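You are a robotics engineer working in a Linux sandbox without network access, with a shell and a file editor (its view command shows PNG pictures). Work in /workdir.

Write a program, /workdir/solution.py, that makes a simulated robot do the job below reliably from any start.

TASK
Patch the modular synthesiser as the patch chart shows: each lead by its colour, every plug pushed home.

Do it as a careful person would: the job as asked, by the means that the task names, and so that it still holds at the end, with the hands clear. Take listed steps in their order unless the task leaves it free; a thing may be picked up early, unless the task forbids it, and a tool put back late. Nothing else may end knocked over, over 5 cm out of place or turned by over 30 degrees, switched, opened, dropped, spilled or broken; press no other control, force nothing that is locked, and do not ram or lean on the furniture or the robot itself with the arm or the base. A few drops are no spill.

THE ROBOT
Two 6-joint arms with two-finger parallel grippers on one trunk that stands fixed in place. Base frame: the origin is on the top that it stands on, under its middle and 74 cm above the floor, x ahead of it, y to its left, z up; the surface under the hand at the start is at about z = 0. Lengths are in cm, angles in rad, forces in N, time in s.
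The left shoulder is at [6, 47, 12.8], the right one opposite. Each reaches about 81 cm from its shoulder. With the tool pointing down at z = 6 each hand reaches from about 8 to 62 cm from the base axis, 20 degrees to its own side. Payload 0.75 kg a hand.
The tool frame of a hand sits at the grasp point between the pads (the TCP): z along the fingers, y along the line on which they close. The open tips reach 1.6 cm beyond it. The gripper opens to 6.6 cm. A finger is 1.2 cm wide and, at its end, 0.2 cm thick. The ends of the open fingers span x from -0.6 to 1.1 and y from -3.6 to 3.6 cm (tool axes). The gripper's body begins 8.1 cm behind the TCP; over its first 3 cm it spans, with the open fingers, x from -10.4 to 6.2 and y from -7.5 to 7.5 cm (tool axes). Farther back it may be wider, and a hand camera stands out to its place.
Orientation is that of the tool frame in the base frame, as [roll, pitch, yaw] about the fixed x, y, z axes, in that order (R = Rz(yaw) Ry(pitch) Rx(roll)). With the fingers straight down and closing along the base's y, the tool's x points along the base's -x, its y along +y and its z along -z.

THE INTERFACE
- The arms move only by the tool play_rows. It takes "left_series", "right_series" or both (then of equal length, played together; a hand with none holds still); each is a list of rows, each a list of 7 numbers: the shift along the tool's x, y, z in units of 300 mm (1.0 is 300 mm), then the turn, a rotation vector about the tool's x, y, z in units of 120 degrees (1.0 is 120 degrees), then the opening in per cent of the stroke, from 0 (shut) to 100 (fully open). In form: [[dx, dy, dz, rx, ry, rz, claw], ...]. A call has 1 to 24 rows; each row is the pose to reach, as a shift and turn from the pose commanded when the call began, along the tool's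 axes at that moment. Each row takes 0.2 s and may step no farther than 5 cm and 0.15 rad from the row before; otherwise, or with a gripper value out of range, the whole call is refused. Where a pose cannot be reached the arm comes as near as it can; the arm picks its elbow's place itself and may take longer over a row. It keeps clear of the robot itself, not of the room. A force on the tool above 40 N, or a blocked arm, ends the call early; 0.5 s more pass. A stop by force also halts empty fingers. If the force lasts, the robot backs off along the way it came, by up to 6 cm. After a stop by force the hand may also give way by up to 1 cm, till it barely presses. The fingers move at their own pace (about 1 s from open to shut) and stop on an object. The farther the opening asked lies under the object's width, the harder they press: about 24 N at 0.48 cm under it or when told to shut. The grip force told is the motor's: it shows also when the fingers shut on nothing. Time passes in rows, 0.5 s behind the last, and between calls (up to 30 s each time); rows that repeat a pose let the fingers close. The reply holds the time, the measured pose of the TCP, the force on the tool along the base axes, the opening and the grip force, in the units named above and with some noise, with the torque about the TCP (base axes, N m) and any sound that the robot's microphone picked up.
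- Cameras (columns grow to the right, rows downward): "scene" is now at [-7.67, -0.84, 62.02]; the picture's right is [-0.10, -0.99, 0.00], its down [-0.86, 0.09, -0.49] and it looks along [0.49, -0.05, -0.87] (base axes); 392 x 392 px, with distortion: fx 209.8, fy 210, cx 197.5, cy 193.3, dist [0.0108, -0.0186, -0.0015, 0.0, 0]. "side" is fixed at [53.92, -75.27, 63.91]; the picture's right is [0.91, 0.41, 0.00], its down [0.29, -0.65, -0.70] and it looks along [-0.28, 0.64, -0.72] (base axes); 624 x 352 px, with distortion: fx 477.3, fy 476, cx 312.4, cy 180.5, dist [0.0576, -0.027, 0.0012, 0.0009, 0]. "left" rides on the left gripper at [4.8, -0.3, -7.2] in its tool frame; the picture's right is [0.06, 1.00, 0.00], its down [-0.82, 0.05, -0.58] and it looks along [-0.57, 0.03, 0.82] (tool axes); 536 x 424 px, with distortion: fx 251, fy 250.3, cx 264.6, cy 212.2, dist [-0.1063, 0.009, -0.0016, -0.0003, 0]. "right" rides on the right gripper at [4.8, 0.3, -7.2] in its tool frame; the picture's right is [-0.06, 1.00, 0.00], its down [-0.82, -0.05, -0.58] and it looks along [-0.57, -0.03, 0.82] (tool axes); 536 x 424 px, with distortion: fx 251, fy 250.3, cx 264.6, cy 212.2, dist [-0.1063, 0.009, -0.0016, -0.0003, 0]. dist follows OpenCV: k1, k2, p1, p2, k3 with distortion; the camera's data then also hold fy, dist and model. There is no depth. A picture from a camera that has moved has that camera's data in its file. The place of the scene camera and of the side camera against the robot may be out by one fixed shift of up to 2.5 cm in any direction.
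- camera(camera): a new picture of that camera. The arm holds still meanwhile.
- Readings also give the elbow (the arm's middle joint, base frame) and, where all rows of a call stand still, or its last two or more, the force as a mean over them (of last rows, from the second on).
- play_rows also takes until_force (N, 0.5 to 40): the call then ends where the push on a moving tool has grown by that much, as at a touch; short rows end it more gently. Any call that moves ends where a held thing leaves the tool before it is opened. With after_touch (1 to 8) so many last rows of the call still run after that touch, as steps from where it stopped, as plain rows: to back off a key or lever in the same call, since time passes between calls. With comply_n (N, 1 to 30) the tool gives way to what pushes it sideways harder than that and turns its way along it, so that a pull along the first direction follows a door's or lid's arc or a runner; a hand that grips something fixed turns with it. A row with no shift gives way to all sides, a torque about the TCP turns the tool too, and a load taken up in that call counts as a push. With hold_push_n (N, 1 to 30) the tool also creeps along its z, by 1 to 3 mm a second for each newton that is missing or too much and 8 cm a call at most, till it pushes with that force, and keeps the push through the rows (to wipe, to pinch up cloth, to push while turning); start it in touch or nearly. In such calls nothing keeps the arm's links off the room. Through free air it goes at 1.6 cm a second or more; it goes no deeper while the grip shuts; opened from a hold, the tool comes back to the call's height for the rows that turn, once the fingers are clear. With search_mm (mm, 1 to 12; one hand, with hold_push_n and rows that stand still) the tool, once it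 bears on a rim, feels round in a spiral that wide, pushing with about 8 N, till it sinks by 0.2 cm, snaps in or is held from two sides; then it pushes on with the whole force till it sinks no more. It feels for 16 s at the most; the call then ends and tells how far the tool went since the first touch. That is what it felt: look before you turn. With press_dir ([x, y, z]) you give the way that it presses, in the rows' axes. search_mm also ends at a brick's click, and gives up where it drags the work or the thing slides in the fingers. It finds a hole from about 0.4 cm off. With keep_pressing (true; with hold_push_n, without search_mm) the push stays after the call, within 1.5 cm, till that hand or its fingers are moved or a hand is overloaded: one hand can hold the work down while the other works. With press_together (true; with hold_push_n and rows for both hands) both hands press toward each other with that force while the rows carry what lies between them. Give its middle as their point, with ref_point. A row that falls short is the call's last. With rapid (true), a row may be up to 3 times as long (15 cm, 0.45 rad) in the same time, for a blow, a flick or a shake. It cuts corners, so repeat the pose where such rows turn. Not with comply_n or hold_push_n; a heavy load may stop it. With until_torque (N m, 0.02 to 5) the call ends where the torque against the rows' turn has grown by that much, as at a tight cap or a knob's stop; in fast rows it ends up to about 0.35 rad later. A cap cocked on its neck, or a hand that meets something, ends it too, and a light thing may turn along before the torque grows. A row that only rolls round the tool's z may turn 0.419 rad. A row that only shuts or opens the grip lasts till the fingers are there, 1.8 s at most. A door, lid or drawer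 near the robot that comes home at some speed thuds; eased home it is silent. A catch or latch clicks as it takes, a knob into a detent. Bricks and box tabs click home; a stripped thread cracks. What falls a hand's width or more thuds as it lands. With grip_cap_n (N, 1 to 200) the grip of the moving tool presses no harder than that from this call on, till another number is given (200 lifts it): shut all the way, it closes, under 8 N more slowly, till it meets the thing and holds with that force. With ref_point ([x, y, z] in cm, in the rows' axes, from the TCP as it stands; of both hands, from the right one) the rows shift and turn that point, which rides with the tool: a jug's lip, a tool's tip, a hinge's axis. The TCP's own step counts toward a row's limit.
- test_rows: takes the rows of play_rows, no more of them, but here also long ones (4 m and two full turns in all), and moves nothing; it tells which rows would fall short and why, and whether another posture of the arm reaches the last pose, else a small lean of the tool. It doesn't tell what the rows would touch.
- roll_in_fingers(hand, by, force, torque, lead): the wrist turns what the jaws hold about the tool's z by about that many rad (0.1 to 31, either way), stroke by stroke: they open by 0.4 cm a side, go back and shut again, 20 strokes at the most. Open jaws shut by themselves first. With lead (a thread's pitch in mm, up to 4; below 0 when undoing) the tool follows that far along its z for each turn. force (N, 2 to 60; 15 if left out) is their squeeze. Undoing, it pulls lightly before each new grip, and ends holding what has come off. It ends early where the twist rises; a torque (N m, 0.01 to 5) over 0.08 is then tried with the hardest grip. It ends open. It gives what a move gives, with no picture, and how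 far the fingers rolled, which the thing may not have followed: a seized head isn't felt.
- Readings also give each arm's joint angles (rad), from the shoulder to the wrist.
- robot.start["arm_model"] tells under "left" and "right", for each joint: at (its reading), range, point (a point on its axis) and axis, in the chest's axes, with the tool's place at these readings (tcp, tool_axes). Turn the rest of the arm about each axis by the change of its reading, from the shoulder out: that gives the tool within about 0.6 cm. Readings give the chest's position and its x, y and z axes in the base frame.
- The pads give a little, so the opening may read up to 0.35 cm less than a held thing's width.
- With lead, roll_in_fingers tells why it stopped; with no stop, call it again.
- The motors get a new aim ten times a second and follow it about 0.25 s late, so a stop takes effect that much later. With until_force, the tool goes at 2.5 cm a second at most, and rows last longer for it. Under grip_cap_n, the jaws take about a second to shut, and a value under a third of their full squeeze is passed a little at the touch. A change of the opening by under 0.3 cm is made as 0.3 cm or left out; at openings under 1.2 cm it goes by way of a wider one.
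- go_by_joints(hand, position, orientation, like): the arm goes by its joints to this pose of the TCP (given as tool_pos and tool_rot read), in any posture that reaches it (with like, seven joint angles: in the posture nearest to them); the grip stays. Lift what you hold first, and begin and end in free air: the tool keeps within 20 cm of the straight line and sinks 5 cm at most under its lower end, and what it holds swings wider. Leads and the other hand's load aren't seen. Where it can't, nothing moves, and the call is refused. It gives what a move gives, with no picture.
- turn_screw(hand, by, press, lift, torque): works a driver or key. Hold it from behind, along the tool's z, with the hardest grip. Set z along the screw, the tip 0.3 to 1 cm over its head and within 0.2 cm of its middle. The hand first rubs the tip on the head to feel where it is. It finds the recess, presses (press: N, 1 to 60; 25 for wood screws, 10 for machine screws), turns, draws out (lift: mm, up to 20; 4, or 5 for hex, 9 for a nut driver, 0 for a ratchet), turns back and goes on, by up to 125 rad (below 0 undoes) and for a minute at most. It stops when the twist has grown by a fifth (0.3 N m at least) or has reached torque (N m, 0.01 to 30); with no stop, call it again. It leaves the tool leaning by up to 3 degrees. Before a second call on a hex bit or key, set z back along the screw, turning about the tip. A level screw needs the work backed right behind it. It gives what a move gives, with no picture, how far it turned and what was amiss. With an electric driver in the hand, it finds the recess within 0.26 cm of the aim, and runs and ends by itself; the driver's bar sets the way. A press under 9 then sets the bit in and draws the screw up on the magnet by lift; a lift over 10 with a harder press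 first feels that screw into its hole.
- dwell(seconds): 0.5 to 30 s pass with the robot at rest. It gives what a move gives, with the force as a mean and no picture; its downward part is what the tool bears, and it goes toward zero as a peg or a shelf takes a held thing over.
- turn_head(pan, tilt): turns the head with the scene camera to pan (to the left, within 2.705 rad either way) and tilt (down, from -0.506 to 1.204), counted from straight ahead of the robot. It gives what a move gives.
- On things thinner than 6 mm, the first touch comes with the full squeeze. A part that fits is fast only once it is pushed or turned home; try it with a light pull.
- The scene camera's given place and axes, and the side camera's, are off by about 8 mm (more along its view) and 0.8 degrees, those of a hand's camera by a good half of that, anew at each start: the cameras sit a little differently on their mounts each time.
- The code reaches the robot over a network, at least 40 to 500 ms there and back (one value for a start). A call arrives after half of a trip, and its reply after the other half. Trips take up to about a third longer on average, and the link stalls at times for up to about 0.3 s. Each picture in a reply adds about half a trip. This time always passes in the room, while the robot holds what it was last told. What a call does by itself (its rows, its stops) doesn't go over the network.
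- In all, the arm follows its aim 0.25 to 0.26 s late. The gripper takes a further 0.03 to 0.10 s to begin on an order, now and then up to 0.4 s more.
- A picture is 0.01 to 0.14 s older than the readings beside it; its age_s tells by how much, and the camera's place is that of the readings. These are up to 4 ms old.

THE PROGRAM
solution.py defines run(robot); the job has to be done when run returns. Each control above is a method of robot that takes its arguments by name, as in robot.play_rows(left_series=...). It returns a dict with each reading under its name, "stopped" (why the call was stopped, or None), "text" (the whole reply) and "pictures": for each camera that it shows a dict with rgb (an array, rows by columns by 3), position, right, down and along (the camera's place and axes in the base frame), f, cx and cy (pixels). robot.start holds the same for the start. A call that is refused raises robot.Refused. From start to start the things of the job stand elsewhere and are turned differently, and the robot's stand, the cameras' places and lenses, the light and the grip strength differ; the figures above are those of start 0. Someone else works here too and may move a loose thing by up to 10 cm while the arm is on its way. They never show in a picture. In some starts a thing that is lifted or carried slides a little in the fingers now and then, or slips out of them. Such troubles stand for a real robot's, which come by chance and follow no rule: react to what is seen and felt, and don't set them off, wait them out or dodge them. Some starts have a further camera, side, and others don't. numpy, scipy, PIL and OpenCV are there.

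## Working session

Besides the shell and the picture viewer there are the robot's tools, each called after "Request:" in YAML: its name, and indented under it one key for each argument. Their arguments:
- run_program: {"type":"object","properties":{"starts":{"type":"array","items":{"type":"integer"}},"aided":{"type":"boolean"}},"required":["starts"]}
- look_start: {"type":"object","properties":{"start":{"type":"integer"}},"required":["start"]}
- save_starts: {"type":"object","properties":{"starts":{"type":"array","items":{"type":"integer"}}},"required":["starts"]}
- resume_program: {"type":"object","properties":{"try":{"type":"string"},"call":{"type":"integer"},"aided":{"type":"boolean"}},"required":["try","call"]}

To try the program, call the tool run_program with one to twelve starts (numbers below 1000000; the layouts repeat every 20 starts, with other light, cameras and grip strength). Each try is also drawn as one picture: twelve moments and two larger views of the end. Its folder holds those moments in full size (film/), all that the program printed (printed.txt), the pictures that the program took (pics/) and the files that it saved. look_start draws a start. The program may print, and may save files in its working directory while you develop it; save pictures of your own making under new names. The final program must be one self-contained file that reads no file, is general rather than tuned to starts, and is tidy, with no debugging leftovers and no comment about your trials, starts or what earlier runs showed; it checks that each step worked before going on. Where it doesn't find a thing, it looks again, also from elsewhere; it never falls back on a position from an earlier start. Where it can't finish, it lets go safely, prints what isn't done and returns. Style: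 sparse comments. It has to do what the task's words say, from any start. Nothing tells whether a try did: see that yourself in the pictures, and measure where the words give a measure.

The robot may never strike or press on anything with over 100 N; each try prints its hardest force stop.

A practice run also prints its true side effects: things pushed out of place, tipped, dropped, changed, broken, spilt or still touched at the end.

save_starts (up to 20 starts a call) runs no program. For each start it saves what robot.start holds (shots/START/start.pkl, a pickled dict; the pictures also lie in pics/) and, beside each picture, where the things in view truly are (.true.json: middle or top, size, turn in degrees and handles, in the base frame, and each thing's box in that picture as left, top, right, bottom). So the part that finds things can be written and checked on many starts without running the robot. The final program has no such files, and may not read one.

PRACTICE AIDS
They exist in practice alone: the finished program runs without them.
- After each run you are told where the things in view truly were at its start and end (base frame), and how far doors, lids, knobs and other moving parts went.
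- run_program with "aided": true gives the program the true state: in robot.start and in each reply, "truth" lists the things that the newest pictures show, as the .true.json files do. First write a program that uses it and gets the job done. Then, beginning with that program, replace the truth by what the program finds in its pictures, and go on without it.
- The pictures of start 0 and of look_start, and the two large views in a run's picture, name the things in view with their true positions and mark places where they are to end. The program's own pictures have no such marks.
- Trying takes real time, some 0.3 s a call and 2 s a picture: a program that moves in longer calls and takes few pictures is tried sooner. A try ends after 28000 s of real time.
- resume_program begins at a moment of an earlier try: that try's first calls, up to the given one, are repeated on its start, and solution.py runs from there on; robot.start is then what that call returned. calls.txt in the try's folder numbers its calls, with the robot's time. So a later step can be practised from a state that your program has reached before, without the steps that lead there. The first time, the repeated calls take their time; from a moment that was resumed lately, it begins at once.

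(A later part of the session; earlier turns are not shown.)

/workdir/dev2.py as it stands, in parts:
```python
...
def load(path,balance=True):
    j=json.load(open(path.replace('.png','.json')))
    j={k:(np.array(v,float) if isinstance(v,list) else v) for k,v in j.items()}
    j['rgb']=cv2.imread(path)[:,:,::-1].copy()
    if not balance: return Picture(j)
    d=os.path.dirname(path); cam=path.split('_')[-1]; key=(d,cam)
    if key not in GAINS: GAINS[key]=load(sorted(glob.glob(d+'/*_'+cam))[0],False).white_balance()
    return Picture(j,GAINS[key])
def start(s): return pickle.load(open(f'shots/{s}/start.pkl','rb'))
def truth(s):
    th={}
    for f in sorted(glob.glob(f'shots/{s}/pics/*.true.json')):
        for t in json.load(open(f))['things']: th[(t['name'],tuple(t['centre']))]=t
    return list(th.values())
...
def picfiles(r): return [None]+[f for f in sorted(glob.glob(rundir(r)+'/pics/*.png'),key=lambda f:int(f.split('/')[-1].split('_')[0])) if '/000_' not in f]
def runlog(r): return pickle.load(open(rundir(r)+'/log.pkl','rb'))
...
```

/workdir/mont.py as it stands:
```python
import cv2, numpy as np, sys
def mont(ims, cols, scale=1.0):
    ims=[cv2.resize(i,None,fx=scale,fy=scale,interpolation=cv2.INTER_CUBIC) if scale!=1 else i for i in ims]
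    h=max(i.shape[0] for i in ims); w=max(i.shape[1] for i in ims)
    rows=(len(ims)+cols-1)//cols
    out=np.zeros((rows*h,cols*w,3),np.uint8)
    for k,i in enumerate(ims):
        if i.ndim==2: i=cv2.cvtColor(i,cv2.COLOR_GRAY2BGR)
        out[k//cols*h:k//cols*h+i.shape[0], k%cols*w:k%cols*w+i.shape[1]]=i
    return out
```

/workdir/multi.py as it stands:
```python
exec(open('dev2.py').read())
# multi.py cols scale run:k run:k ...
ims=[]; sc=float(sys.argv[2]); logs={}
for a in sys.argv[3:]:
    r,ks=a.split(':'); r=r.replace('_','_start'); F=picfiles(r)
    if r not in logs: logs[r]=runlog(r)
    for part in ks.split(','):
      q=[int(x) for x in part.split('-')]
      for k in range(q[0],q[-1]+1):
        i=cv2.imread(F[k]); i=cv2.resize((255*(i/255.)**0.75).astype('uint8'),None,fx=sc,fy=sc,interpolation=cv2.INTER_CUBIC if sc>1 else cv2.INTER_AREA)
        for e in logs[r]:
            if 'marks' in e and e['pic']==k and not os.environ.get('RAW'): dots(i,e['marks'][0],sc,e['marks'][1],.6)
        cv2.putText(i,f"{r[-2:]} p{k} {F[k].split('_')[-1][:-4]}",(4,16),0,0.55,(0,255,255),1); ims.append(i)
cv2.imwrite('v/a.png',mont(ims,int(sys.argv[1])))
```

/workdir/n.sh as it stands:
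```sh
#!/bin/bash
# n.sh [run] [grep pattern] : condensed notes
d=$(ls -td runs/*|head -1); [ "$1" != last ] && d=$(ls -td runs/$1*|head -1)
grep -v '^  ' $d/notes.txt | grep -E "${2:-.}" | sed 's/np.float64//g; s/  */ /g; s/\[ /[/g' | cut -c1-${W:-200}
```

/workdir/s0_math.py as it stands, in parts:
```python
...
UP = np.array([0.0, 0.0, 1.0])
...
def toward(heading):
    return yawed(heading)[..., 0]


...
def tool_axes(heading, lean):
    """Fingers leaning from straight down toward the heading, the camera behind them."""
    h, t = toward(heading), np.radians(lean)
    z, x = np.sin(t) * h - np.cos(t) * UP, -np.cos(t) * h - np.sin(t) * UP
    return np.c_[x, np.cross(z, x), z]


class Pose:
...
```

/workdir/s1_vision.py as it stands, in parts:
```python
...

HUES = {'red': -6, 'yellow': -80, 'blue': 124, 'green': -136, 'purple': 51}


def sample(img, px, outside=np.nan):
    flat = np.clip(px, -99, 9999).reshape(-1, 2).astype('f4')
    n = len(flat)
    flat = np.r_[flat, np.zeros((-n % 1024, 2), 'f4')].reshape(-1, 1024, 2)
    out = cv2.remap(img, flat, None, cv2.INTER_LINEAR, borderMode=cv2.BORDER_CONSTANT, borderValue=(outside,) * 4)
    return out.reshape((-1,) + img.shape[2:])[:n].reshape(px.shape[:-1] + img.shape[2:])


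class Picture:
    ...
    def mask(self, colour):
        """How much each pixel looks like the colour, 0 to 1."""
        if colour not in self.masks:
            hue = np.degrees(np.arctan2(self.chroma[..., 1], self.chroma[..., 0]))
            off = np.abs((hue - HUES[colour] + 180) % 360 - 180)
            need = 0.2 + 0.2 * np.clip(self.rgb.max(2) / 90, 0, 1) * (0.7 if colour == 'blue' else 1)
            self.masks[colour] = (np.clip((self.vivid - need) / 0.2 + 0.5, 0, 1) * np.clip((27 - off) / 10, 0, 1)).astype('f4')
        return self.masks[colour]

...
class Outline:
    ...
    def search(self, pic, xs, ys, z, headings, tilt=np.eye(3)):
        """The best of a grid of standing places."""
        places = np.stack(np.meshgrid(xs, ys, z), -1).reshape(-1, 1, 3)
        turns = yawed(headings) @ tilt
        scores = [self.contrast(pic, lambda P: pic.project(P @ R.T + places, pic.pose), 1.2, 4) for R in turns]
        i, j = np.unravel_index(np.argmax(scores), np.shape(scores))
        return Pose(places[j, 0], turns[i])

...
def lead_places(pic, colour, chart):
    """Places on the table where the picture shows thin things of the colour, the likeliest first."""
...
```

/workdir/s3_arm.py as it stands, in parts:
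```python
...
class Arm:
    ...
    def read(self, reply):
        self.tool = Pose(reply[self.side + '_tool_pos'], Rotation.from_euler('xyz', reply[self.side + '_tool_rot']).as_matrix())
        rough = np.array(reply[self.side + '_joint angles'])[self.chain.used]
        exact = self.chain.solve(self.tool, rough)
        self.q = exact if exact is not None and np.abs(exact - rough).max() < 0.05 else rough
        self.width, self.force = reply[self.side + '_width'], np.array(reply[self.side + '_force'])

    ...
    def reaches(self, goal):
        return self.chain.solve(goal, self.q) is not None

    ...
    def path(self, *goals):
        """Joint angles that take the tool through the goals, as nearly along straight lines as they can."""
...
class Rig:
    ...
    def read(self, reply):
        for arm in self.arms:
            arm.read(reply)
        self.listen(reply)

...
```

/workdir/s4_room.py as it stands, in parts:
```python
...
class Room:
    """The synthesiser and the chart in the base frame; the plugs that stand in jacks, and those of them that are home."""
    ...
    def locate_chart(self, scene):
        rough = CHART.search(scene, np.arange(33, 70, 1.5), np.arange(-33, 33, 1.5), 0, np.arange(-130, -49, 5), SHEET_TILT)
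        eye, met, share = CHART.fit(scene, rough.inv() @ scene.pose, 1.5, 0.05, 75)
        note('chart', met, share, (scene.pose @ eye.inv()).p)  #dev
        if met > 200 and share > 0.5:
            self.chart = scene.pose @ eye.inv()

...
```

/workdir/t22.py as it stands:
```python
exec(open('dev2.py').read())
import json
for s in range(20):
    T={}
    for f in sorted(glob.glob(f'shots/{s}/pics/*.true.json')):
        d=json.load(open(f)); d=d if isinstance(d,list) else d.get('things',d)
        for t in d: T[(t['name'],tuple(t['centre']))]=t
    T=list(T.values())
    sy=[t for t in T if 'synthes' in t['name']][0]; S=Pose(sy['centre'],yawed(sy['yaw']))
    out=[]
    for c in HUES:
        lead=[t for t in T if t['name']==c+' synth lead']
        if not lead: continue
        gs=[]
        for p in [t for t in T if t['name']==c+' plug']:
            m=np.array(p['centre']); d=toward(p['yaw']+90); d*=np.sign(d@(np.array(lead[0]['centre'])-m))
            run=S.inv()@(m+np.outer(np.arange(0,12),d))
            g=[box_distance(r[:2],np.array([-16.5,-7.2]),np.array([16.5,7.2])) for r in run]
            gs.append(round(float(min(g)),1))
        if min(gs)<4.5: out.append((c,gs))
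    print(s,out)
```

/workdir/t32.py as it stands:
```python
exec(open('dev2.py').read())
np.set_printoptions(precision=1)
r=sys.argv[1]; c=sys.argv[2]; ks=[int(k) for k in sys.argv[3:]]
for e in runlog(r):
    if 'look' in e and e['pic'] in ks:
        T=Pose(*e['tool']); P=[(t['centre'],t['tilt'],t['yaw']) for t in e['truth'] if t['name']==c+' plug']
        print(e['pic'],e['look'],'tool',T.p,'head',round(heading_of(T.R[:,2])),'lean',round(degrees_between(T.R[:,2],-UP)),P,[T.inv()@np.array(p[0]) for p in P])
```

```bash
cd /workdir && cat > t34.py <<'EOF'
exec(open('dev2.py').read())
import re
# yellow pixel statistics: plug interior vs. others
rows=[];oth=[]
for d in sorted(glob.glob('runs/030*')):
    r=d[5:]; F=picfiles(r); LG=runlog(r)
    lines=[l for l in open(d+'/notes.txt')]
    ks=[];col=None
    for l in lines[::-1]:
        m=re.search(r'CHECKPOINT (red|yellow|blue|green|purple)',l)
        if m: col=m[1]
        m=re.match(r'\[\d+ p(\d+)\] (hanging|closer|plug) ',l)
        if m and col=='yellow': ks.append(int(m[1]))
    for k in sorted(set(ks)):
        pic=load(F[k]); m=pic.mask('yellow')
        M=[e['marks'][0] for e in LG if 'marks' in e and e['pic']==k and e['marks'][1]==(255,255,0)]
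        if not M: continue
        px=max(M,key=lambda px:sample(m,(px[2:12]+px[32:42])/2,0).mean())
        for w in (0.25,0.5,0.75):
            q=px[2:12]*w+px[32:42]*(1-w)
            if sample(m,q,0).mean()>.6: rows.append((np.median(sample(pic.rgb,q,0).max(1)),np.median(sample(pic.vivid,q,0))))
        big=cv2.morphologyEx(((m>.3)&(pic.vivid<.7)).astype('u1'),cv2.MORPH_OPEN,np.ones((5,5)))>0
        if big.sum()>300: oth.append((r[-2:],k,int(big.sum()),np.percentile(pic.rgb.max(2)[big],[10,50,90]).round(),np.percentile(pic.vivid[big],[10,50,90]).round(2)))
rows=np.array(rows)
for a,b in ((0,30),(30,45),(45,60),(60,90),(90,140),(140,256)):
    s=rows[(rows[:,0]>=a)&(rows[:,0]<b),1]
    if len(s): print(a,b,len(s),np.percentile(s,[0,2,10,50,90]))
print(len(oth))
for o in oth[::max(1,len(oth)//25)]: print(*o)
EOF
time python3 t34.py
```

```text
30 45 2 [0.465 0.468 0.481 0.547 0.612]
45 60 21 [0.401 0.405 0.417 0.519 1.235]
60 90 131 [0.37  0.468 0.881 1.247 1.409]
90 140 395 [0.491 0.823 0.996 1.253 1.531]
140 256 287 [0.519 0.685 0.799 1.344 1.594]
278
57 55 6935 [11. 38. 50.] [0.23 0.3  0.4 ]
57 72 1915 [13. 28. 34.] [0.23 0.3  0.43]
58 60 1352 [28. 47. 67.] [0.33 0.45 0.53]
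59 43 1873 [30. 38. 43.] [0.33 0.44 0.51]
64 49 639 [15. 21. 29.] [0.26 0.36 0.49]
64 60 1796 [15. 18. 20.] [0.22 0.24 0.27]
67 40 3817 [14. 46. 80.] [0.24 0.34 0.48]
67 51 1795 [12. 14. 40.] [0.25 0.31 0.42]
68 40 4333 [14. 58. 97.] [0.27 0.42 0.68]
68 53 10508 [18. 19. 22.] [0.27 0.31 0.35]
70 60 1791 [35. 43. 57.] [0.31 0.39 0.46]
72 39 442 [23. 30. 33.] [0.29 0.34 0.41]
72 51 348 [ 15.  16. 141.] [0.22 0.29 0.43]
73 44 6822 [18. 61. 77.] [0.26 0.37 0.47]
73 56 918 [16. 19. 21.] [0.22 0.26 0.31]
73 68 1969 [14. 17. 21.] [0.23 0.28 0.33]
73 85 2477 [ 14.  20. 218.] [0.27 0.32 0.5 ]
73 98 6277 [20. 56. 68.] [0.28 0.4  0.48]
73 116 7046 [17. 57. 71.] [0.27 0.36 0.49]
73 127 1098 [14. 18. 23.] [0.25 0.3  0.35]
75 45 2010 [22. 57. 61.] [0.31 0.49 0.55]
75 58 1436 [35. 46. 68.] [0.36 0.44 0.54]
76 44 3806 [29. 50. 69.] [0.32 0.46 0.67]
76 61 9975 [32. 36. 56.] [0.32 0.45 0.52]
81 49 2157 [32. 58. 77.] [0.41 0.47 0.56]
81 64 2728 [28. 34. 55.] [0.36 0.5  0.55]
real	0m15.566s
user	0m14.858s
sys	0m0.319s
```

```bash
cd /workdir && python3 - <<'EOF'
import re
s=open('s1_vision.py').read()
s=s.replace("""HUES = {'red': -6, 'yellow': -80, 'blue': 124, 'green': -136, 'purple': 51}
""","""HUES = {'red': -6, 'yellow': -80, 'blue': 124, 'green': -136, 'purple': 51}
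# How vivid a dark and a bright pixel must be to count as the colour.
VIVID = {'red': (0.2, 0.4), 'yellow': (0.55, 0.52), 'blue': (0.2, 0.34), 'green': (0.2, 0.4), 'purple': (0.2, 0.4)}
""")
s=s.replace("""            need = 0.2 + 0.2 * np.clip(self.rgb.max(2) / 90, 0, 1) * (0.7 if colour == 'blue' else 1)
""","""            need = np.interp(self.rgb.max(2), (0, 90), VIVID[colour])
""")
open('s1_vision.py','w').write(s)
EOF
cat > t35.py <<'EOF'
exec(open('dev2.py').read())
import re
from multiprocessing import Pool
note=mark_plug=true_plugs=lambda *a:None
def one(r):
    d='runs/'+r; F=picfiles(r); LG=runlog(r)
    k=[i for i,f in enumerate(F) if f and 'scene' in f][1]
    T={}
    for e in LG:
        if 'truth' in e and e['pic']<k+2:
            for t in e['truth']: T[(t['name'],tuple(np.round(t['centre'])))]=t
    s=int(r.split('start')[1])%20; T=truth(s)
    pic=load(F[k]); room=Room(); room.locate_chart(pic)
    if room.chart is None: return r,'no chart'
    o=''
    for c in HUES:
        P=np.array([t['centre'] for t in T if t['name']==c+' plug']).reshape(-1,3)
        res=[]
        for v in ([VIVID[c]] if c!='yellow' else [(0.2,0.4),(0.55,0.52)]):
            VIVID[c]=v; pic.masks={}
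            res.append([int(np.linalg.norm((P-p)[:,:2],axis=1).min(initial=99)) for p in lead_places(pic,c,room.chart)])
        o+=f' {c[0]}'+'/'.join(','.join(map(str,x)) for x in res)
    return r,o
if __name__=='__main__':
  with Pool(2) as p:
    for r,out in p.map(one,[os.path.basename(d) for a in sys.argv[1:] for d in sorted(glob.glob(f'runs/{a}*'))]): print(r,out)
EOF
time python3 t35.py 024 025 030
```

```text
024_start40  r1,64 y1,19,69/1,19 b1 g2 p0
024_start41  r1 y2,58,49/1 b1 g1 p1,13
024_start42  r1 y2,62,46/1,46 b0 g2 p1
024_start43  r1,66 y1,26,26/1,26 b1 g0 p0
024_start44  r2 y2/2,40 b1 g1 p2
024_start45  r1 y1/1 b1 g1 p1
025_start46  r0,64 y1,15/1,15 b1 g2 p1
025_start47  r0 y0,9/0,9 b0 g1 p0
025_start48  r1 y1,63/1 b2 g2 p2
025_start49  r2 y2/2 b1 g2 p1
025_start50  r1,12,63 y0,61,24/0,24 b2 g1 p3
025_start51  r2,69 y1,32,60/1,32,60 b2 g1 p2
025_start52  r1,9,63 y1,23,66/1,23 b1 g0 p1
025_start53  r1,66 y2,31,27/2,27 b2 g2 p2
025_start54  r2,12,67 y2,60,20/2,20 b2 g2 p3
025_start55  r2,12,57 y2,50,58/3,49,27 b3 g3 p3
025_start56  r1,65 y2,11,27/3,26 b1 g2 p1
025_start61  r1,63 y1,25,66/1,21 b1 g2 p1,15
030_start57  r0,64 y1,29,32/1,29 b3 g1 p1
030_start58  r2,69 y0,60,32/0,60,32 b3 g2 p2
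030_start59  r0,57,9 y1,23,40/1,23 b1 g3,3 p2
030_start64  r1,56 y1,30/30,1 b0 g1 p0
030_start67  r1,64 y1,45,54/1,44,10 b1 g1 p1
030_start68  r1 y1,60,51/1,51 b1 g2 p0
030_start70  r1,63,11 y1,36,35/1,36,24 b2 g0 p1
030_start72  r0,8 y0/0 b1 g1 p1
030_start73  r0 y0,9/1 b1 g0 p0
030_start75  r1,10 y1,59,26/1 b2 g0 p2
030_start76  r2,65 y1,7,25/1,25 b2 g2 p2
030_start81  r0,63 y1,22/1,22 b1 g1 p1,15
real	0m7.281s
user	0m12.721s
sys	0m0.988s
```

```bash
cd /workdir && sed -i "s/'yellow': (0.55, 0.52)/'yellow': (0.56, 0.48)/" s1_vision.py && W=210 ./n.sh 030_start73 'SETBACK|axes|take|draw|pinch|CHECK|hanging' | sed -n 1,130p
```

```text
[11 p7] pinch left 1 0
[17 p9] pinched 0.81 [-3.1 4.2 17. ] [0.01 0.2 0.33]
[18 p9] draw out 11.7 [25.23 25.01 0. ] [(True, (0.0)), (True, (0.0))]
[18 p9] CHECKPOINT red t 31.4
[21 p10] hanging 0.36 [17.84 1.6 22.37] [-0.05 0. -1. ] 1.03 [([20.1, 4.4, 40.3], 63), ([18.8, -0.8, 21.2], 10)]
[23 p11] hanging 0.36 [16.67 0.45 22.31] [-0.06 0.07 -1. ] 0.98 [([20.1, 4.4, 40.4], 63), ([17.7, -1.7, 21.3], 7)]
[25 p12] hanging 0.36 [16.65 0.52 22.31] [-0.07 0.05 -1. ] 1.03 [([20.1, 4.4, 40.4], 63), ([17.7, -1.7, 21.3], 7)]
[27 p13] hanging 0.36 [15.93 0.48 21.8 ] [-0.09 0.12 -0.99] 0.88 [([20.1, 4.4, 40.4], 63), ([17.7, -1.7, 21.3], 7)]
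[29 p14] hanging 0.36 [15.91 0.45 21.79] [-0.07 0.12 -0.99] 0.9 [([20.1, 4.4, 40.4], 63), ([17.7, -1.7, 21.3], 7)]
[29 p14] hanging 0.36 [15.9 0.45 21.78] [-0.03 0.16 -0.99] 0.9 [([20.1, 4.4, 40.4], 63), ([17.7, -1.7, 21.3], 7)]
[29 p14] axes 58.98 60.84 [0.7 0.4 0.59]
[29 p14] take 1.69 0.47 12.29
[31 p15] hanging 0.36 [15.35 0.05 21.87] [-0.04 0.17 -0.99] 1.0 [([20.1, 4.4, 40.4], 63), ([17.7, -1.7, 21.3], 7)]
[31 p15] take 2.29 0.01 10.44
[33 p16] hanging 0.36 [15.61 0.15 21.82] [-0.03 0.16 -0.99] 0.78 [([20.1, 4.4, 40.4], 63), ([17.7, -1.7, 21.3], 7)]
[33 p16] take 0.38 0.01 10.23
[35 p17] hanging 0.36 [15.58 0.09 21.84] [-0.04 0.17 -0.98] 0.9 [([20.1, 4.4, 40.4], 63), ([17.7, -1.7, 21.3], 7)]
[36 p17] taken 0.78 [1.76 0. 2.2 ] 50.11
[36 p17] CHECKPOINT red t 57.9
[40 p17] CHECKPOINT red t 68.1
[42 p18] hanging 0.36 [16.69 -0.14 23.82] [0.46 0.04 -0.89] 0.24 [([18.5, -2.0, 20.3], 11), ([20.5, -8.0, 36.8], 38)]
[42 p18] hanging 0.36 [15.63 2.94 25.5 ] [0.45 0.07 -0.89] 0.4 [([18.5, -2.0, 20.3], 11), ([20.5, -8.0, 36.8], 38)]
[42 p18] hanging 0.36 [19.38 -0.92 19.95] [-0.04 0. -1. ] 0.93 [([18.5, -2.0, 20.3], 11), ([20.5, -8.0, 36.8], 38)]
[44 p19] hanging 0.36 [16.63 -0.01 23.91] [0.5 0.03 -0.87] 0.36 [([18.5, -2.0, 20.3], 11), ([20.6, -8.0, 36.8], 38)]
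[44 p19] hanging 0.36 [15.7 2.78 25.44] [0.45 0.04 -0.89] 0.48 [([18.5, -2.0, 20.3], 11), ([20.6, -8.0, 36.8], 38)]
[44 p19] hanging 0.36 [19.37 -0.92 19.95] [-0.04 0.01 -1. ] 0.93 [([18.5, -2.0, 20.3], 11), ([20.6, -8.0, 36.8], 38)]
[46 p20] hanging 0.36 [20.18 -0.4 19.96] [-0.09 -0.09 -0.99] 0.97 [([18.5, -2.0, 20.3], 11), ([20.6, -8.0, 36.8], 38)]
[46 p20] hanging 0.36 [14.69 -3.54 16.85] [0.44 -0.85 -0.29] 0.56 [([18.5, -2.0, 20.3], 11), ([20.6, -8.0, 36.8], 38)]
[48 p21] hanging 0.36 [20.15 -0.37 19.95] [-0.1 -0.08 -0.99] 0.93 [([18.5, -2.0, 20.3], 11), ([20.6, -8.0, 36.8], 38)]
[48 p21] hanging 0.36 [15.3 -4.22 16.54] [-0.01 -0.95 -0.3 ] 0.52 [([18.5, -2.0, 20.3], 11), ([20.6, -8.0, 36.8], 38)]
[48 p21] hanging 0.36 [20.23 -0.43 19.94] [0.06 -0.21 -0.98] 0.99 [([18.5, -2.0, 20.3], 11), ([20.6, -8.0, 36.8], 38)]
[48 p21] hanging 0.36 [14.63 -3.74 16.74] [0.34 -0.9 -0.28] 0.58 [([18.5, -2.0, 20.3], 11), ([20.6, -8.0, 36.8], 38)]
[48 p21] axes -60.22 63.63 [0.71 -0.33 0.62]
[48 p21] take 3.35 0.49 10.94
[50 p22] hanging 0.36 [21.03 -1.56 20.68] [0.05 -0.22 -0.98] 0.9 [([18.5, -2.0, 20.3], 11), ([20.6, -8.0, 36.8], 38)]
[50 p22] hanging 0.36 [18.95 0.21 17.92] [0.53 -0.15 -0.83] 0.3 [([18.5, -2.0, 20.3], 11), ([20.6, -8.0, 36.8], 38)]
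[50 p22] take 4.23 0.01 6.83
[52 p23] hanging 0.36 [20.5 -1.63 20.59] [0.04 -0.22 -0.98] 0.95 [([18.5, -2.0, 20.3], 11), ([20.6, -8.0, 36.8], 38)]
[52 p23] take 0.66 0.01 6.91
[54 p24] hanging 0.36 [20.58 -1.59 20.55] [0.05 -0.22 -0.98] 0.94 [([18.5, -2.0, 20.3], 11), ([20.6, -8.0, 36.8], 38)]
[54 p24] hanging 0.36 [19.86 -2.64 18.3 ] [0.53 -0.16 -0.84] 0.32 [([18.5, -2.0, 20.3], 11), ([20.6, -8.0, 36.8], 38)]
[55 p24] taken 0.78 [1.53 -0. 2.3 ] 48.57
[55 p24] CHECKPOINT red t 86.1
[59 p24] CHECKPOINT over (0, 0) t 96.1
[82 p29] CHECKPOINT red t 124.0
[85 p29] CHECKPOINT over (1, 0) t 131.7
[113 p36] CHECKPOINT red t 162.6
[117 p38] pinch right 1 0
[123 p40] pinched 0.81 [0.1 1.6 6.3] [0.01 0.35 0.16]
[124 p40] draw out 0.0 [26.94 -16.96 0. ] [(True, (0.0)), (True, (0.0))]
[127 p41] CHECKPOINT yellow t 190.9
[130 p42] hanging 0.36 [14.99 -1.06 23.44] [0.21 -0. -0.98] 0.42 [([19.2, -5.7, 14.4], 21), ([20.5, -7.0, 40.0], 141)]
[130 p42] hanging 0.24 [14.99 -1.04 23.46] [0.22 0.02 -0.98] 0.38 [([19.2, -5.7, 14.4], 21), ([20.5, -7.0, 40.0], 141)]
[132 p43] hanging 0.36 [14.92 -0.71 23.6 ] [0.23 0.03 -0.97] 0.42 [([18.8, -4.8, 14.4], 20), ([20.5, -7.0, 40.0], 141)]
[132 p43] hanging 0.36 [18.36 -0.48 16.86] [-0.33 -0.23 -0.91] 0.73 [([18.8, -4.8, 14.4], 20), ([20.5, -7.0, 40.0], 141)]
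[134 p44] hanging 0.36 [14.96 -0.76 23.5 ] [0.21 0.02 -0.98] 0.38 [([18.8, -4.7, 14.5], 20), ([20.5, -7.0, 40.0], 141)]
[134 p44] hanging 0.36 [18.35 -0.39 16.85] [-0.32 -0.24 -0.92] 0.7 [([18.8, -4.7, 14.5], 20), ([20.5, -7.0, 40.0], 141)]
[136 p45] hanging 0.36 [20.2 -2.48 14.51] [-0.34 -0.24 -0.91] 0.94 [([18.8, -4.7, 14.5], 20), ([20.5, -6.9, 40.0], 141)]
[138 p46] hanging 0.36 [20.18 -2.44 14.52] [-0.34 -0.24 -0.91] 0.94 [([18.8, -4.7, 14.5], 20), ([20.5, -6.9, 40.0], 141)]
[138 p46] hanging 0.36 [20.34 -2.6 14.45] [-0.27 -0.3 -0.92] 0.96 [([18.8, -4.7, 14.5], 20), ([20.5, -6.9, 40.0], 141)]
[138 p46] axes -61.18 55.24 [0.77 0.07 0.63]
[138 p46] take 5.36 0.83 14.0
[140 p47] hanging 0.36 [21.12 -3.78 14.73] [-0.27 -0.31 -0.91] 0.86 [([18.7, -4.7, 14.5], 20), ([20.5, -6.9, 40.0], 141)]
[140 p47] hanging 0.36 [14.79 -5.64 13.72] [0.5 -0.53 -0.69] 0.26 [([18.7, -4.7, 14.5], 20), ([20.5, -6.9, 40.0], 141)]
[140 p47] take 4.18 0.01 11.93
[142 p48] hanging 0.36 [20.66 -4.13 14.74] [-0.27 -0.3 -0.92] 0.8 [([18.7, -4.7, 14.5], 20), ([20.5, -6.9, 40.0], 141)]
[142 p48] hanging 0.36 [15.36 -6.63 19.95] [-0.32 -0.31 -0.89] 0.04 [([18.7, -4.7, 14.5], 20), ([20.5, -6.9, 40.0], 141)]
[142 p48] hanging 0.36 [15.83 -6.21 20.03] [-0.92 -0.35 0.15] 0.0 [([18.7, -4.7, 14.5], 20), ([20.5, -6.9, 40.0], 141)]
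[142 p48] hanging 0.36 [16.57 -7.38 15.08] [0.48 -0.36 -0.8 ] 0.14 [([18.7, -4.7, 14.5], 20), ([20.5, -6.9, 40.0], 141)]
[142 p48] take 0.78 0.01 11.69
[144 p49] hanging 0.36 [20.66 -4.12 14.68] [-0.26 -0.29 -0.92] 0.81 [([18.7, -4.7, 14.5], 20), ([20.5, -6.9, 40.0], 141)]
[144 p49] hanging 0.36 [15.09 -7.38 19.76] [0.79 -0.61 -0.08] 0.34 [([18.7, -4.7, 14.5], 20), ([20.5, -6.9, 40.0], 141)]
[144 p49] hanging 0.36 [16.57 -8.67 14.62] [0.48 -0.35 -0.81] 0.22 [([18.7, -4.7, 14.5], 20), ([20.5, -6.9, 40.0], 141)]
[145 p49] taken 0.81 [1.98 0. 2.33] 50.96
[145 p49] CHECKPOINT yellow t 218.2
[149 p49] CHECKPOINT yellow t 228.2
[151 p50] hanging 0.36 [15.76 2.41 18.57] [-0.39 0.2 -0.9 ] 0.99 [([20.0, 5.3, 36.5], 42), ([16.9, 0.3, 17.3], 47)]
[153 p51] hanging 0.36 [15.81 2.75 18.33] [-0.39 0.22 -0.9 ] 0.96 [([20.0, 5.3, 36.5], 42), ([16.9, 0.3, 17.3], 47)]
[155 p52] hanging 0.36 [15.89 2.7 18.35] [-0.39 0.21 -0.9 ] 0.94 [([20.1, 5.2, 36.5], 42), ([16.9, 0.3, 17.4], 47)]
[157 p53] hanging 0.36 [15.82 3.27 17.85] [-0.33 0.09 -0.94] 0.95 [([20.1, 5.2, 36.5], 42), ([16.9, 0.3, 17.4], 47)]
[159 p54] hanging 0.36 [15.91 3.41 17.76] [-0.32 0.11 -0.94] 0.96 [([20.1, 5.2, 36.5], 42), ([16.9, 0.3, 17.4], 47)]
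[159 p54] hanging 0.36 [15.85 3.32 17.81] [-0.59 -0.28 -0.76] 0.98 [([20.1, 5.2, 36.5], 42), ([16.9, 0.3, 17.4], 47)]
[159 p54] axes 123.3 52.78 [0.82 0.21 0.53]
[159 p54] take 6.56 1.08 5.57
[161 p55] SETBACK the hanging plug has got away
[161 p55] CHECKPOINT yellow t 244.5
[163 p56] hanging 0.36 [24.45 -2.69 21.17] [0.25 -0.24 -0.94] 0.91 [([20.1, 5.2, 36.5], 42), ([25.4, -4.0, 18.9], 48)]
[165 p57] hanging 0.36 [15.41 4.91 18.73] [-0.53 0.27 -0.8 ] 0.89 [([20.1, 5.2, 36.5], 42), ([15.9, 1.3, 17.7], 52)]
[167 p58] hanging 0.36 [16.81 2.5 18.58] [-0.36 0.19 -0.91] 0.95 [([20.1, 5.2, 36.5], 42), ([17.9, 0.2, 17.4], 47)]
[169 p59] hanging 0.36 [16.81 2.53 18.56] [-0.37 0.2 -0.91] 0.98 [([20.1, 5.2, 36.5], 42), ([17.9, 0.2, 17.4], 47)]
[171 p60] hanging 0.36 [16.89 3.28 17.92] [-0.33 0.07 -0.94] 0.99 [([20.1, 5.2, 36.5], 42), ([17.9, 0.2, 17.4], 47)]
[173 p61] hanging 0.36 [16.81 3.14 18. ] [-0.34 0.06 -0.94] 0.95 [([20.1, 5.2, 36.5], 42), ([17.9, 0.2, 17.4], 47)]
[173 p61] hanging 0.36 [16.78 3.09 18.03] [-0.6 -0.33 -0.73] 0.99 [([20.1, 5.2, 36.5], 42), ([17.9, 0.2, 17.4], 47)]
[173 p61] axes 125.56 50.35 [0.82 0.24 0.52]
[173 p61] take 6.41 1.08 5.08
[175 p62] SETBACK the hanging plug has got away
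[175 p62] CHECKPOINT yellow t 266.6
[177 p63] hanging 0.36 [15.22 4.26 19.63] [-0.46 0.28 -0.84] 0.64 [([20.1, 5.2, 36.5], 42), ([15.5, 1.2, 17.8], 53)]
[179 p64] hanging 0.36 [16.21 2.9 18.47] [-0.4 0.2 -0.89] 0.93 [([20.1, 5.2, 36.5], 42), ([17.3, 0.4, 17.5], 49)]
[181 p65] hanging 0.36 [16.95 2.99 18.1 ] [-0.37 0.19 -0.91] 0.95 [([20.1, 5.2, 36.4], 42), ([17.9, 0.1, 17.4], 47)]
[183 p66] hanging 0.36 [16.95 2.95 18.13] [-0.38 0.21 -0.9 ] 0.93 [([20.1, 5.2, 36.4], 42), ([17.9, 0.1, 17.4], 47)]
[185 p67] hanging 0.36 [16.85 3.04 17.97] [-0.33 0.05 -0.94] 0.94 [([20.1, 5.2, 36.4], 42), ([17.9, 0.1, 17.4], 47)]
[187 p68] hanging 0.36 [16.79 3.04 17.8 ] [-0.3 0.08 -0.95] 0.95 [([20.1, 5.2, 36.4], 42), ([17.9, 0.1, 17.4], 47)]
[187 p68] hanging 0.36 [16.74 2.96 17.86] [-0.62 -0.39 -0.68] 0.87 [([20.1, 5.2, 36.4], 42), ([17.9, 0.1, 17.4], 47)]
[187 p68] axes 125.56 50.35 [0.84 0.29 0.46]
[187 p68] take 6.0 1.08 5.23
[189 p69] SETBACK the hanging plug has got away
[196 p70] CHECKPOINT yellow t 309.2
[200 p72] pinch left 1 0
[204 p74] SETBACK the plug is not where it was
[206 p74] CHECKPOINT yellow t 326.7
[210 p76] pinch left 1 0
[216 p78] pinched 0.84 [-0.6 1.3 -0.2] [0.03 -0.03 0.54]
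[217 p78] draw out 2.93 [25.72 6.33 0. ] [(True, (0.0)), (True, (0.0))]
[217 p78] CHECKPOINT yellow t 348.4
[220 p79] hanging 0.36 [13.35 4.86 23.37] [-0.47 0.27 -0.84] 0.56 [([19.8, 4.3, 40.1], 62), ([13.4, 2.9, 20.6], 46)]
[222 p80] hanging 0.36 [13.47 4.73 23.02] [-0.47 0.25 -0.84] 0.6 [([19.9, 4.3, 40.1], 62), ([13.7, 2.7, 20.5], 45)]
[224 p81] hanging 0.36 [13.45 4.44 22.99] [-0.45 0.24 -0.86] 0.68 [([19.9, 4.3, 40.2], 62), ([13.8, 2.6, 20.6], 45)]
[226 p82] hanging 0.36 [13.68 4.5 23.16] [-0.5 0.22 -0.84] 0.6 [([19.9, 4.3, 40.2], 62), ([13.8, 2.5, 20.6], 45)]
[228 p83] hanging 0.36 [12.64 4.53 21.64] [-0.58 0.16 -0.8 ] 1.0 [([19.9, 4.3, 40.2], 62), ([13.8, 2.5, 20.6], 45)]
[230 p84] hanging 0.36 [12.66 4.6 21.61] [-0.58 0.16 -0.8 ] 0.98 [([19.9, 4.3, 40.2], 62), ([13.8, 2.5, 20.6], 45)]
[230 p84] hanging 0.36 [12.5 4.35 21.61] [-0.37 0.47 -0.8 ] 0.92 [([19.9, 4.3, 40.2], 62), ([13.8, 2.5, 20.6], 45)]
[230 p84] axes 70.51 62.82 [0.75 0.14 0.65]
[230 p84] take 5.43 1.15 10.74
[232 p85] hanging 0.36 [11.5 4.3 20.98] [-0.4 0.49 -0.77] 0.8 [([19.9, 4.3, 40.2], 62), ([13.8, 2.5, 20.6], 45)]
[232 p85] hanging 0.36 [14.11 3.45 29.31] [-0.08 0.31 -0.95] 0.3 [([19.9, 4.3, 40.2], 62), ([13.8, 2.5, 20.6], 45)]
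[232 p85] hanging 0.36 [13.82 3.35 28.49] [-0.07 0.29 -0.95] 0.3 [([19.9, 4.3, 40.2], 62), ([13.8, 2.5, 20.6], 45)]
[232 p85] take 2.16 0.02 9.22
[234 p86] hanging 0.36 [11.62 4.01 20.97] [-0.33 0.44 -0.84] 0.66 [([19.9, 4.2, 40.2], 62), ([13.8, 2.5, 20.6], 45)]
[234 p86] take 0.71 0.01 9.34
```

```bash
cd /workdir && cat tk.py | head -40; cat > t36.py <<'EOF'
import glob,re,sys,pickle,numpy as np
for d in sorted(sum([glob.glob(f'runs/{r}*') for r in sys.argv[1:]],[])):
    L=[l.replace('np.float64','') for l in open(d+'/notes.txt')]
    LG=pickle.load(open(d+'/log.pkl','rb'))
    out=[];last=None
    for l in L:
        if 'pinch l' in l or 'pinch r' in l: out.append('|'+l.split('pinch')[1].strip().replace('left','L').replace('right','R'))
        if 'draw out' in l:
            g=float(l.split('draw out')[1].split()[0])
            if g<2:
                c=int(l[1:].split()[0]); F=[np.linalg.norm(e['force']) for e in LG if 'force' in e and c<e['call']<=c+2]
                out.append(f'DRAW{g:.1f}')
        if ' hanging ' in l:
            t=re.findall(r'\(\[([^\]]*)\], (\d+)\)',l)
            if t: last=min(t,key=lambda x:float(x[0].split(',')[2]))[1]
        if ' axes ' in l: out.append(f't{last}')
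        if 'SETBACK' in l: out.append('X')
    print(d[5:],' '.join(out))
EOF
python3 t36.py 024 025 030
```

```text
import re,glob,sys,numpy as np
np.set_printoptions(precision=1,suppress=True)
num=lambda s:np.array([float(x) for x in re.findall(r'-?\d+\.?\d*',s)])
for d in sorted(sum([glob.glob(f'runs/{r}*') for r in sys.argv[1:]],[])):
    pics={};est=None;last=None;ax=''
    for l in open(d+'/notes.txt'):
        if '] ' not in l or l[0]!='[': continue
        h,b=l.replace('np.float64','').split('] ',1)
        if b.startswith('hanging'):
            v=num(b); tr=v[8:].reshape(-1,4) if len(v)>8 else None
            if tr is not None and len(tr): pics[h.split()[1]]=tr[tr[:,2].argmin()]
            if v[7]>.5: last=v
        elif b.startswith('axes'):
            v=num(b); P=np.array(list(pics.values())); ax=f'swing {np.abs(np.diff(P[:,:3],axis=0)).max():.1f} z {P[-1,2]:.0f} tilt {P[-1,3]:.0f} est {np.degrees(np.arccos(-last[6])):.0f} head {v[0]:.0f} lean {v[1]:.0f}'
        elif b.startswith('leaning'): ax+=' LB'
        elif b.startswith('taken'):
            v=num(b); print(d[9:],h[1:],ax,'w',v[0],'ang',round(v[4]),end=''); pics={}; ax='(again)'; print()
        elif b.startswith('SETBACK'): print('   ',h[1:],b.strip()); pics={}
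024_start40 |L 1 0 t7 t13 |R 1 -10 t8 t11 |L 1 0 t8 t8 |R 1 0 t6 t9 X t11 |L 1 0 t7 t12 X X t16 t22
024_start41 |L 1 -10 t7 t13 |R 1 -10 X t15 t39 X X |L 1 0 t37 X t53 |R 1 10 t5 t13 X t15 |R 1 10 t3 t4 |L 1 0 t7 X t8 X
024_start42 |L 1 0 t7 t12 |R 1 0 t8 t14 |L 1 0 t8 t9 |R 1 0 t37 t27 X t10 |L 1 0 t7 t11 X t19 X X X X X
024_start43 |L 1 0 t8 t7 X t36 |R 1 0 t7 t6 |L 1 0 t7 t8 |R 1 -10 t7 t13 |L 1 0 t7 X t7 t10
024_start44 |L 1 10 t7 t14 |R 1 0 t7 t13 |L 1 0 t8 t13 |R 1 0 t6 X t8 t12 |L 1 20 t8 t9 X
024_start45 |L 1 0 t7 t11 X t38 |R 1 0 t8 t9 |L 1 0 t6 t10 |R 1 -10 t10 t20 |L 1 0 t8 t11
025_start46 |L 1 0 t8 t9 |R 1 -10 t7 t16 X |L 1 0 t8 t9 |R 1 0 t6 t9 |L 1 0 t7 t13
025_start47 |L 1 0 t7 t12 |R 1 0 t21 t12 |L 1 0 t8 t9 |R 1 0 t7 t13 |L 1 0 t7 t9
025_start48 |L 1 0 t10 t15 |R 1 0 X |R 1 0 X |R 1 0 X |R 1 0 X |R 1 0 X |R 1 0 X |R 1 0 X |R 1 0 X |R 1 0 X |L 1 0 t10 t15 |R 1 0 t14 t9 |L 1 0 t7 t13 |R 1 0 X |R 1 0 X |R 1 0 X |R 1 0 X |R 1 0 X |R 1 0 X
025_start49 |L 1 0 t8 t8 |R 1 0 t8 t12 |L 1 0 X |L 1 -20 t7 t20 |R 1 0 t6 t7 |L 1 0 t8 t10
025_start50 |L 1 0 t9 t11 |R 1 0 t8 t13 |L 1 -10 t6 t14 |R 1 0 t8 t8 |L 1 10 t7 t9
025_start51 |L 1 0 X |L 1 0 t8 t12 |R 1 0 t8 t15 |L 1 0 t8 t12 |R 1 -10 t8 t17 |L 1 0 t7 t15
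025_start52 |L 1 0 t7 t13 |R 1 -10 t20 t19 |L 1 0 t8 t13 |R 1 -10 t7 t11 |L 1 0 t8 t13
025_start53 |L 1 0 t10 t10 |R 1 0 t16 t29 X X X |R -1 0 t34 t135 X X X |L 1 0 t23 t55 |L 1 0 t8 t7 |R 1 0 t7 t14 |L 1 0 t7 t9
025_start54 |L 1 0 t6 t14 |R 1 0 t10 t12 |L 1 0 t7 t13 |R 1 -10 t8 t12 |L 1 10 t9 t10
025_start55 |L 1 0 t15 t15 |R 1 0 t7 t14 X |L 1 0 t8 t10 |R 1 0 t8 t11 |L 1 0 t7 t13
025_start56 |L 1 0 t8 t12 |R 1 0 t6 t9 |L 1 0 t10 t14 |R 1 0 t8 t9 |L 1 0 t6 t9
025_start61 |L 1 -10 t9 t17 |R 1 -10 t15 t29 X |L 1 0 t8 t11 |R 1 10 t3 X t2 X t3 t4 |L 1 0 t7 t11
030_start57 |L 1 0 DRAW1.0 t23 t38 |R 1 0 t10 t15 |L 1 0 t6 t7 |R 1 -20 t8 t17 X |L 1 0 t7 t13
030_start58 |L 1 0 t8 t10 |R 1 0 t8 t16 |L 1 0 t6 t11 |R 1 0 t17 t7 |L 1 10 t10 t9
030_start59 |L 1 0 t8 t9 |R 1 0 t10 t12 |L 1 0 t8 t9 |R 1 0 t13 t10 |L 1 10 t6 t5
030_start64 |L 1 0 DRAW0.0 t5 t29 X t28 |R 1 0 t7 t15 |L 1 0 t8 t15 |R 1 0 t7 t16 |L 1 20 t7 t9
030_start67 |L 1 0 t8 t8 |R 1 0 DRAW0.7 t20 t14 |L 1 0 t8 t7 X |R 1 0 t7 t13 |L 1 0 t7 t12
030_start68 |L 1 0 t7 t15 |R 1 0 t8 t8 |L 1 0 X t9 X t24 |R 1 0 t3 t8 |L 1 20 t7 t9
030_start70 |L 1 0 t9 t7 X t29 |R 1 0 t7 t13 |L 1 -10 t7 t12 |R 1 0 t8 t10 |L 1 10 t7 t10
030_start72 |L 1 10 t8 t7 |R 1 -10 DRAW0.0 t5 t13 |L 1 0 t7 t11 |R 1 0 t8 t6 |L 1 0 t8 t10
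030_start73 |L 1 0 t7 t11 |R 1 0 DRAW0.0 t20 t47 X t47 X t47 X |L 1 0 X |L 1 0 t45 X X |R 1 10 t36 t36 |L 1 0 t8 t10 X t10 |R 1 0 t8 X t8 t10 X t28 X t34 X X X |R 1 0 DRAW1.4 X X
030_start75 |L 1 0 DRAW0.0 t18 t42 |R 1 0 t7 t14 |L 1 0 t7 X X X |L 1 10 t33 t4 |R 1 0 X X X |R 1 0 X X X |R 1 0 X X X |L 1 0 t7 t9 X t9 X t9 X
030_start76 |L 1 0 t8 t9 |R 1 0 DRAW0.0 t20 t10 |L 1 0 t5 t10 |R 1 0 t8 t8 |L 1 0 t6 t10
030_start81 |L 1 -10 t6 t16 |R 1 0 DRAW0.8 t20 t32 |L 1 0 t9 t9 |R 1 0 t2 t7 |L 1 0 t7 t7
```

```bash
cd /workdir && cat > t26.py <<'EOF'
exec(open('dev2.py').read())
arm=Arm(start(0),'right')
print(arm.chain.low,arm.chain.high,arm.foot)
for z in (10,18,25,32):
  for r in (31,37,43):
    print(z,r,[(h,min([l for l in range(-70,61,10) if arm.reaches(Pose(arm.foot+r*toward(55)+z*UP,tool_axes(55+h,l)))] or [99])) for h in (-180,-135,-90,-45,0,45,90,135)])
EOF
python3 t26.py; for s in 57 64 67 72 73 75 76 81; do W=200 ./n.sh 030_start$s 'draw out [01]\.' ; done; python3 t22.py | head -30
```

```text
[-2.984 -0.2    0.25  -2.984  0.2   -2.984] [2.984 1.152 3.037 2.984 2.129 2.984] [  5.99 -46.98   0.  ]
10 31 [(-180, 99), (-135, -70), (-90, -70), (-45, -70), (0, -60), (45, -70), (90, -70), (135, -70)]
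10 37 [(-180, 99), (-135, -70), (-90, -70), (-45, -60), (0, -40), (45, -60), (90, -70), (135, -70)]
10 43 [(-180, 99), (-135, -70), (-90, -70), (-45, -50), (0, -30), (45, -50), (90, -70), (135, -70)]
18 31 [(-180, 99), (-135, 0), (-90, -70), (-45, -50), (0, -40), (45, -50), (90, -70), (135, 99)]
18 37 [(-180, 99), (-135, -70), (-90, -70), (-45, -50), (0, -30), (45, -50), (90, -70), (135, -70)]
18 43 [(-180, 99), (-135, -70), (-90, -70), (-45, -30), (0, -20), (45, -30), (90, -70), (135, 99)]
25 31 [(-180, 99), (-135, 0), (-90, -70), (-45, -40), (0, -30), (45, -40), (90, -70), (135, 99)]
25 37 [(-180, 99), (-135, -30), (-90, -70), (-45, -30), (0, -20), (45, -30), (90, -70), (135, 99)]
25 43 [(-180, 99), (-135, -70), (-90, -70), (-45, -20), (0, -10), (45, -20), (90, -70), (135, 99)]
32 31 [(-180, 99), (-135, 0), (-90, -70), (-45, -20), (0, -10), (45, -20), (90, -70), (135, 99)]
32 37 [(-180, 99), (-135, -30), (-90, -70), (-45, -10), (0, -10), (45, -10), (90, -70), (135, 99)]
32 43 [(-180, 99), (-135, -70), (-90, -70), (-45, 0), (0, 0), (45, 0), (90, -70), (135, 99)]
[18 p9] draw out 0.98 [21.58 10.25 0. ] [(True, (0.0)), (True, (0.0))]
[18 p9] draw out 0.0 [25.47 3.67 0. ] [(True, (0.0)), (True, (0.0))]
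[122 p38] draw out 0.69 [19.61 -17.18 0. ] [(True, (0.0)), (True, (0.0))]
[120 p39] draw out 0.0 [19.29 -16.44 0. ] [(True, (0.0)), (True, (0.0))]
[124 p40] draw out 0.0 [26.94 -16.96 0. ] [(True, (0.0)), (True, (0.0))]
[936 p318] draw out 1.39 [23.7 -6.54 0. ] [(True, (0.0)), (True, (0.0))]
[18 p9] draw out 0.0 [25.65 7.34 0. ] [(True, (0.0)), (True, (0.0))]
[117 p37] draw out 0.0 [25.12 -16.58 0. ] [(True, (0.0)), (True, (0.0))]
[124 p38] draw out 0.79 [21.73 -16.41 0. ] [(True, (0.0)), (True, (0.0))]
0 [('yellow', [2.6, 4.2])]
1 [('yellow', [0.9, -0.1])]
2 [('red', [7.6, 3.9])]
3 [('yellow', [3.1, 2.9])]
4 [('red', [-2.0, -0.4]), ('yellow', [3.1, 6.2])]
5 [('red', [5.6, 2.5]), ('yellow', [2.1, 3.9])]
6 []
7 [('red', [5.4, 3.2]), ('yellow', [-2.4, 1.0])]
8 [('yellow', [1.7, 5.0])]
9 [('red', [5.2, 1.7]), ('yellow', [3.6, 7.2])]
10 [('red', [3.4, -0.1]), ('yellow', [0.1, 3.3])]
11 [('red', [7.5, 4.1]), ('yellow', [1.0, 2.9])]
12 [('red', [5.5, 2.0]), ('yellow', [-1.1, -0.1])]
13 [('yellow', [-2.9, -0.2])]
14 [('red', [5.1, 1.7]), ('yellow', [3.5, 7.1])]
15 [('red', [-1.1, -1.5])]
16 [('red', [4.8, 3.7]), ('yellow', [-3.3, -0.4])]
17 [('red', [-0.2, 0.9]), ('yellow', [0.9, 4.5])]
18 []
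19 [('yellow', [3.0, 6.2]), ('green', [4.2, 9.1])]
```

```bash
cd /workdir && python3 multi.py 3 1 030_73:52,54,55,56,61,62 && python3 t32.py 030_start73 yellow 52 54 55 56 61 62
```

```text
52 right tool [16.1 -7.8 25.8] head 38 lean 31 [([20.1, 5.2, 36.5], 42, -24.0), ([16.9, 0.3, 17.4], 47, 161.0)] [array([-16.6,  -3.3,  -3.3]), array([-3.9,  4.3, 10.1])]
54 right tool [12.5 -2.4 22.8] head 37 lean 44 [([20.1, 5.2, 36.5], 42, -24.0), ([16.9, 0.3, 17.4], 47, 161.0)] [array([-15.8,  -6.8,  -2.5]), array([ 0.3, -0.4,  7.4])]
55 right tool [17.4  0.5 19.4] head 122 lean 53 [([20.1, 5.2, 36.5], 42, -24.0), ([27.2, -2.5, 21.8], 43, 137.0)] [array([-15.3,   4.6,  -8.2]), array([-1.5, -7.1, -7.7])]
56 right tool [15.9 -7.9 26. ] head 38 lean 32 [([20.1, 5.2, 36.5], 42, -24.0), ([25.4, -4.0, 18.9], 48, 178.0)] [array([-16.7,  -3.4,  -3. ]), array([-1.9, -5. , 11.3])]
61 right tool [13.6 -2.7 22.8] head 36 lean 43 [([20.1, 5.2, 36.5], 42, -24.0), ([17.9, 0.2, 17.4], 47, 162.0)] [array([-15.8,  -5.8,  -3.1]), array([ 0.1, -0.2,  7.5])]
62 right tool [18.3  0.4 19.6] head 124 lean 51 [([20.1, 5.2, 36.5], 42, -24.0), ([28.3, -2.1, 22.4], 43, 137.0)] [array([-14.6,   5.3,  -8.4]), array([-1.8, -7.1, -7.7])]
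```

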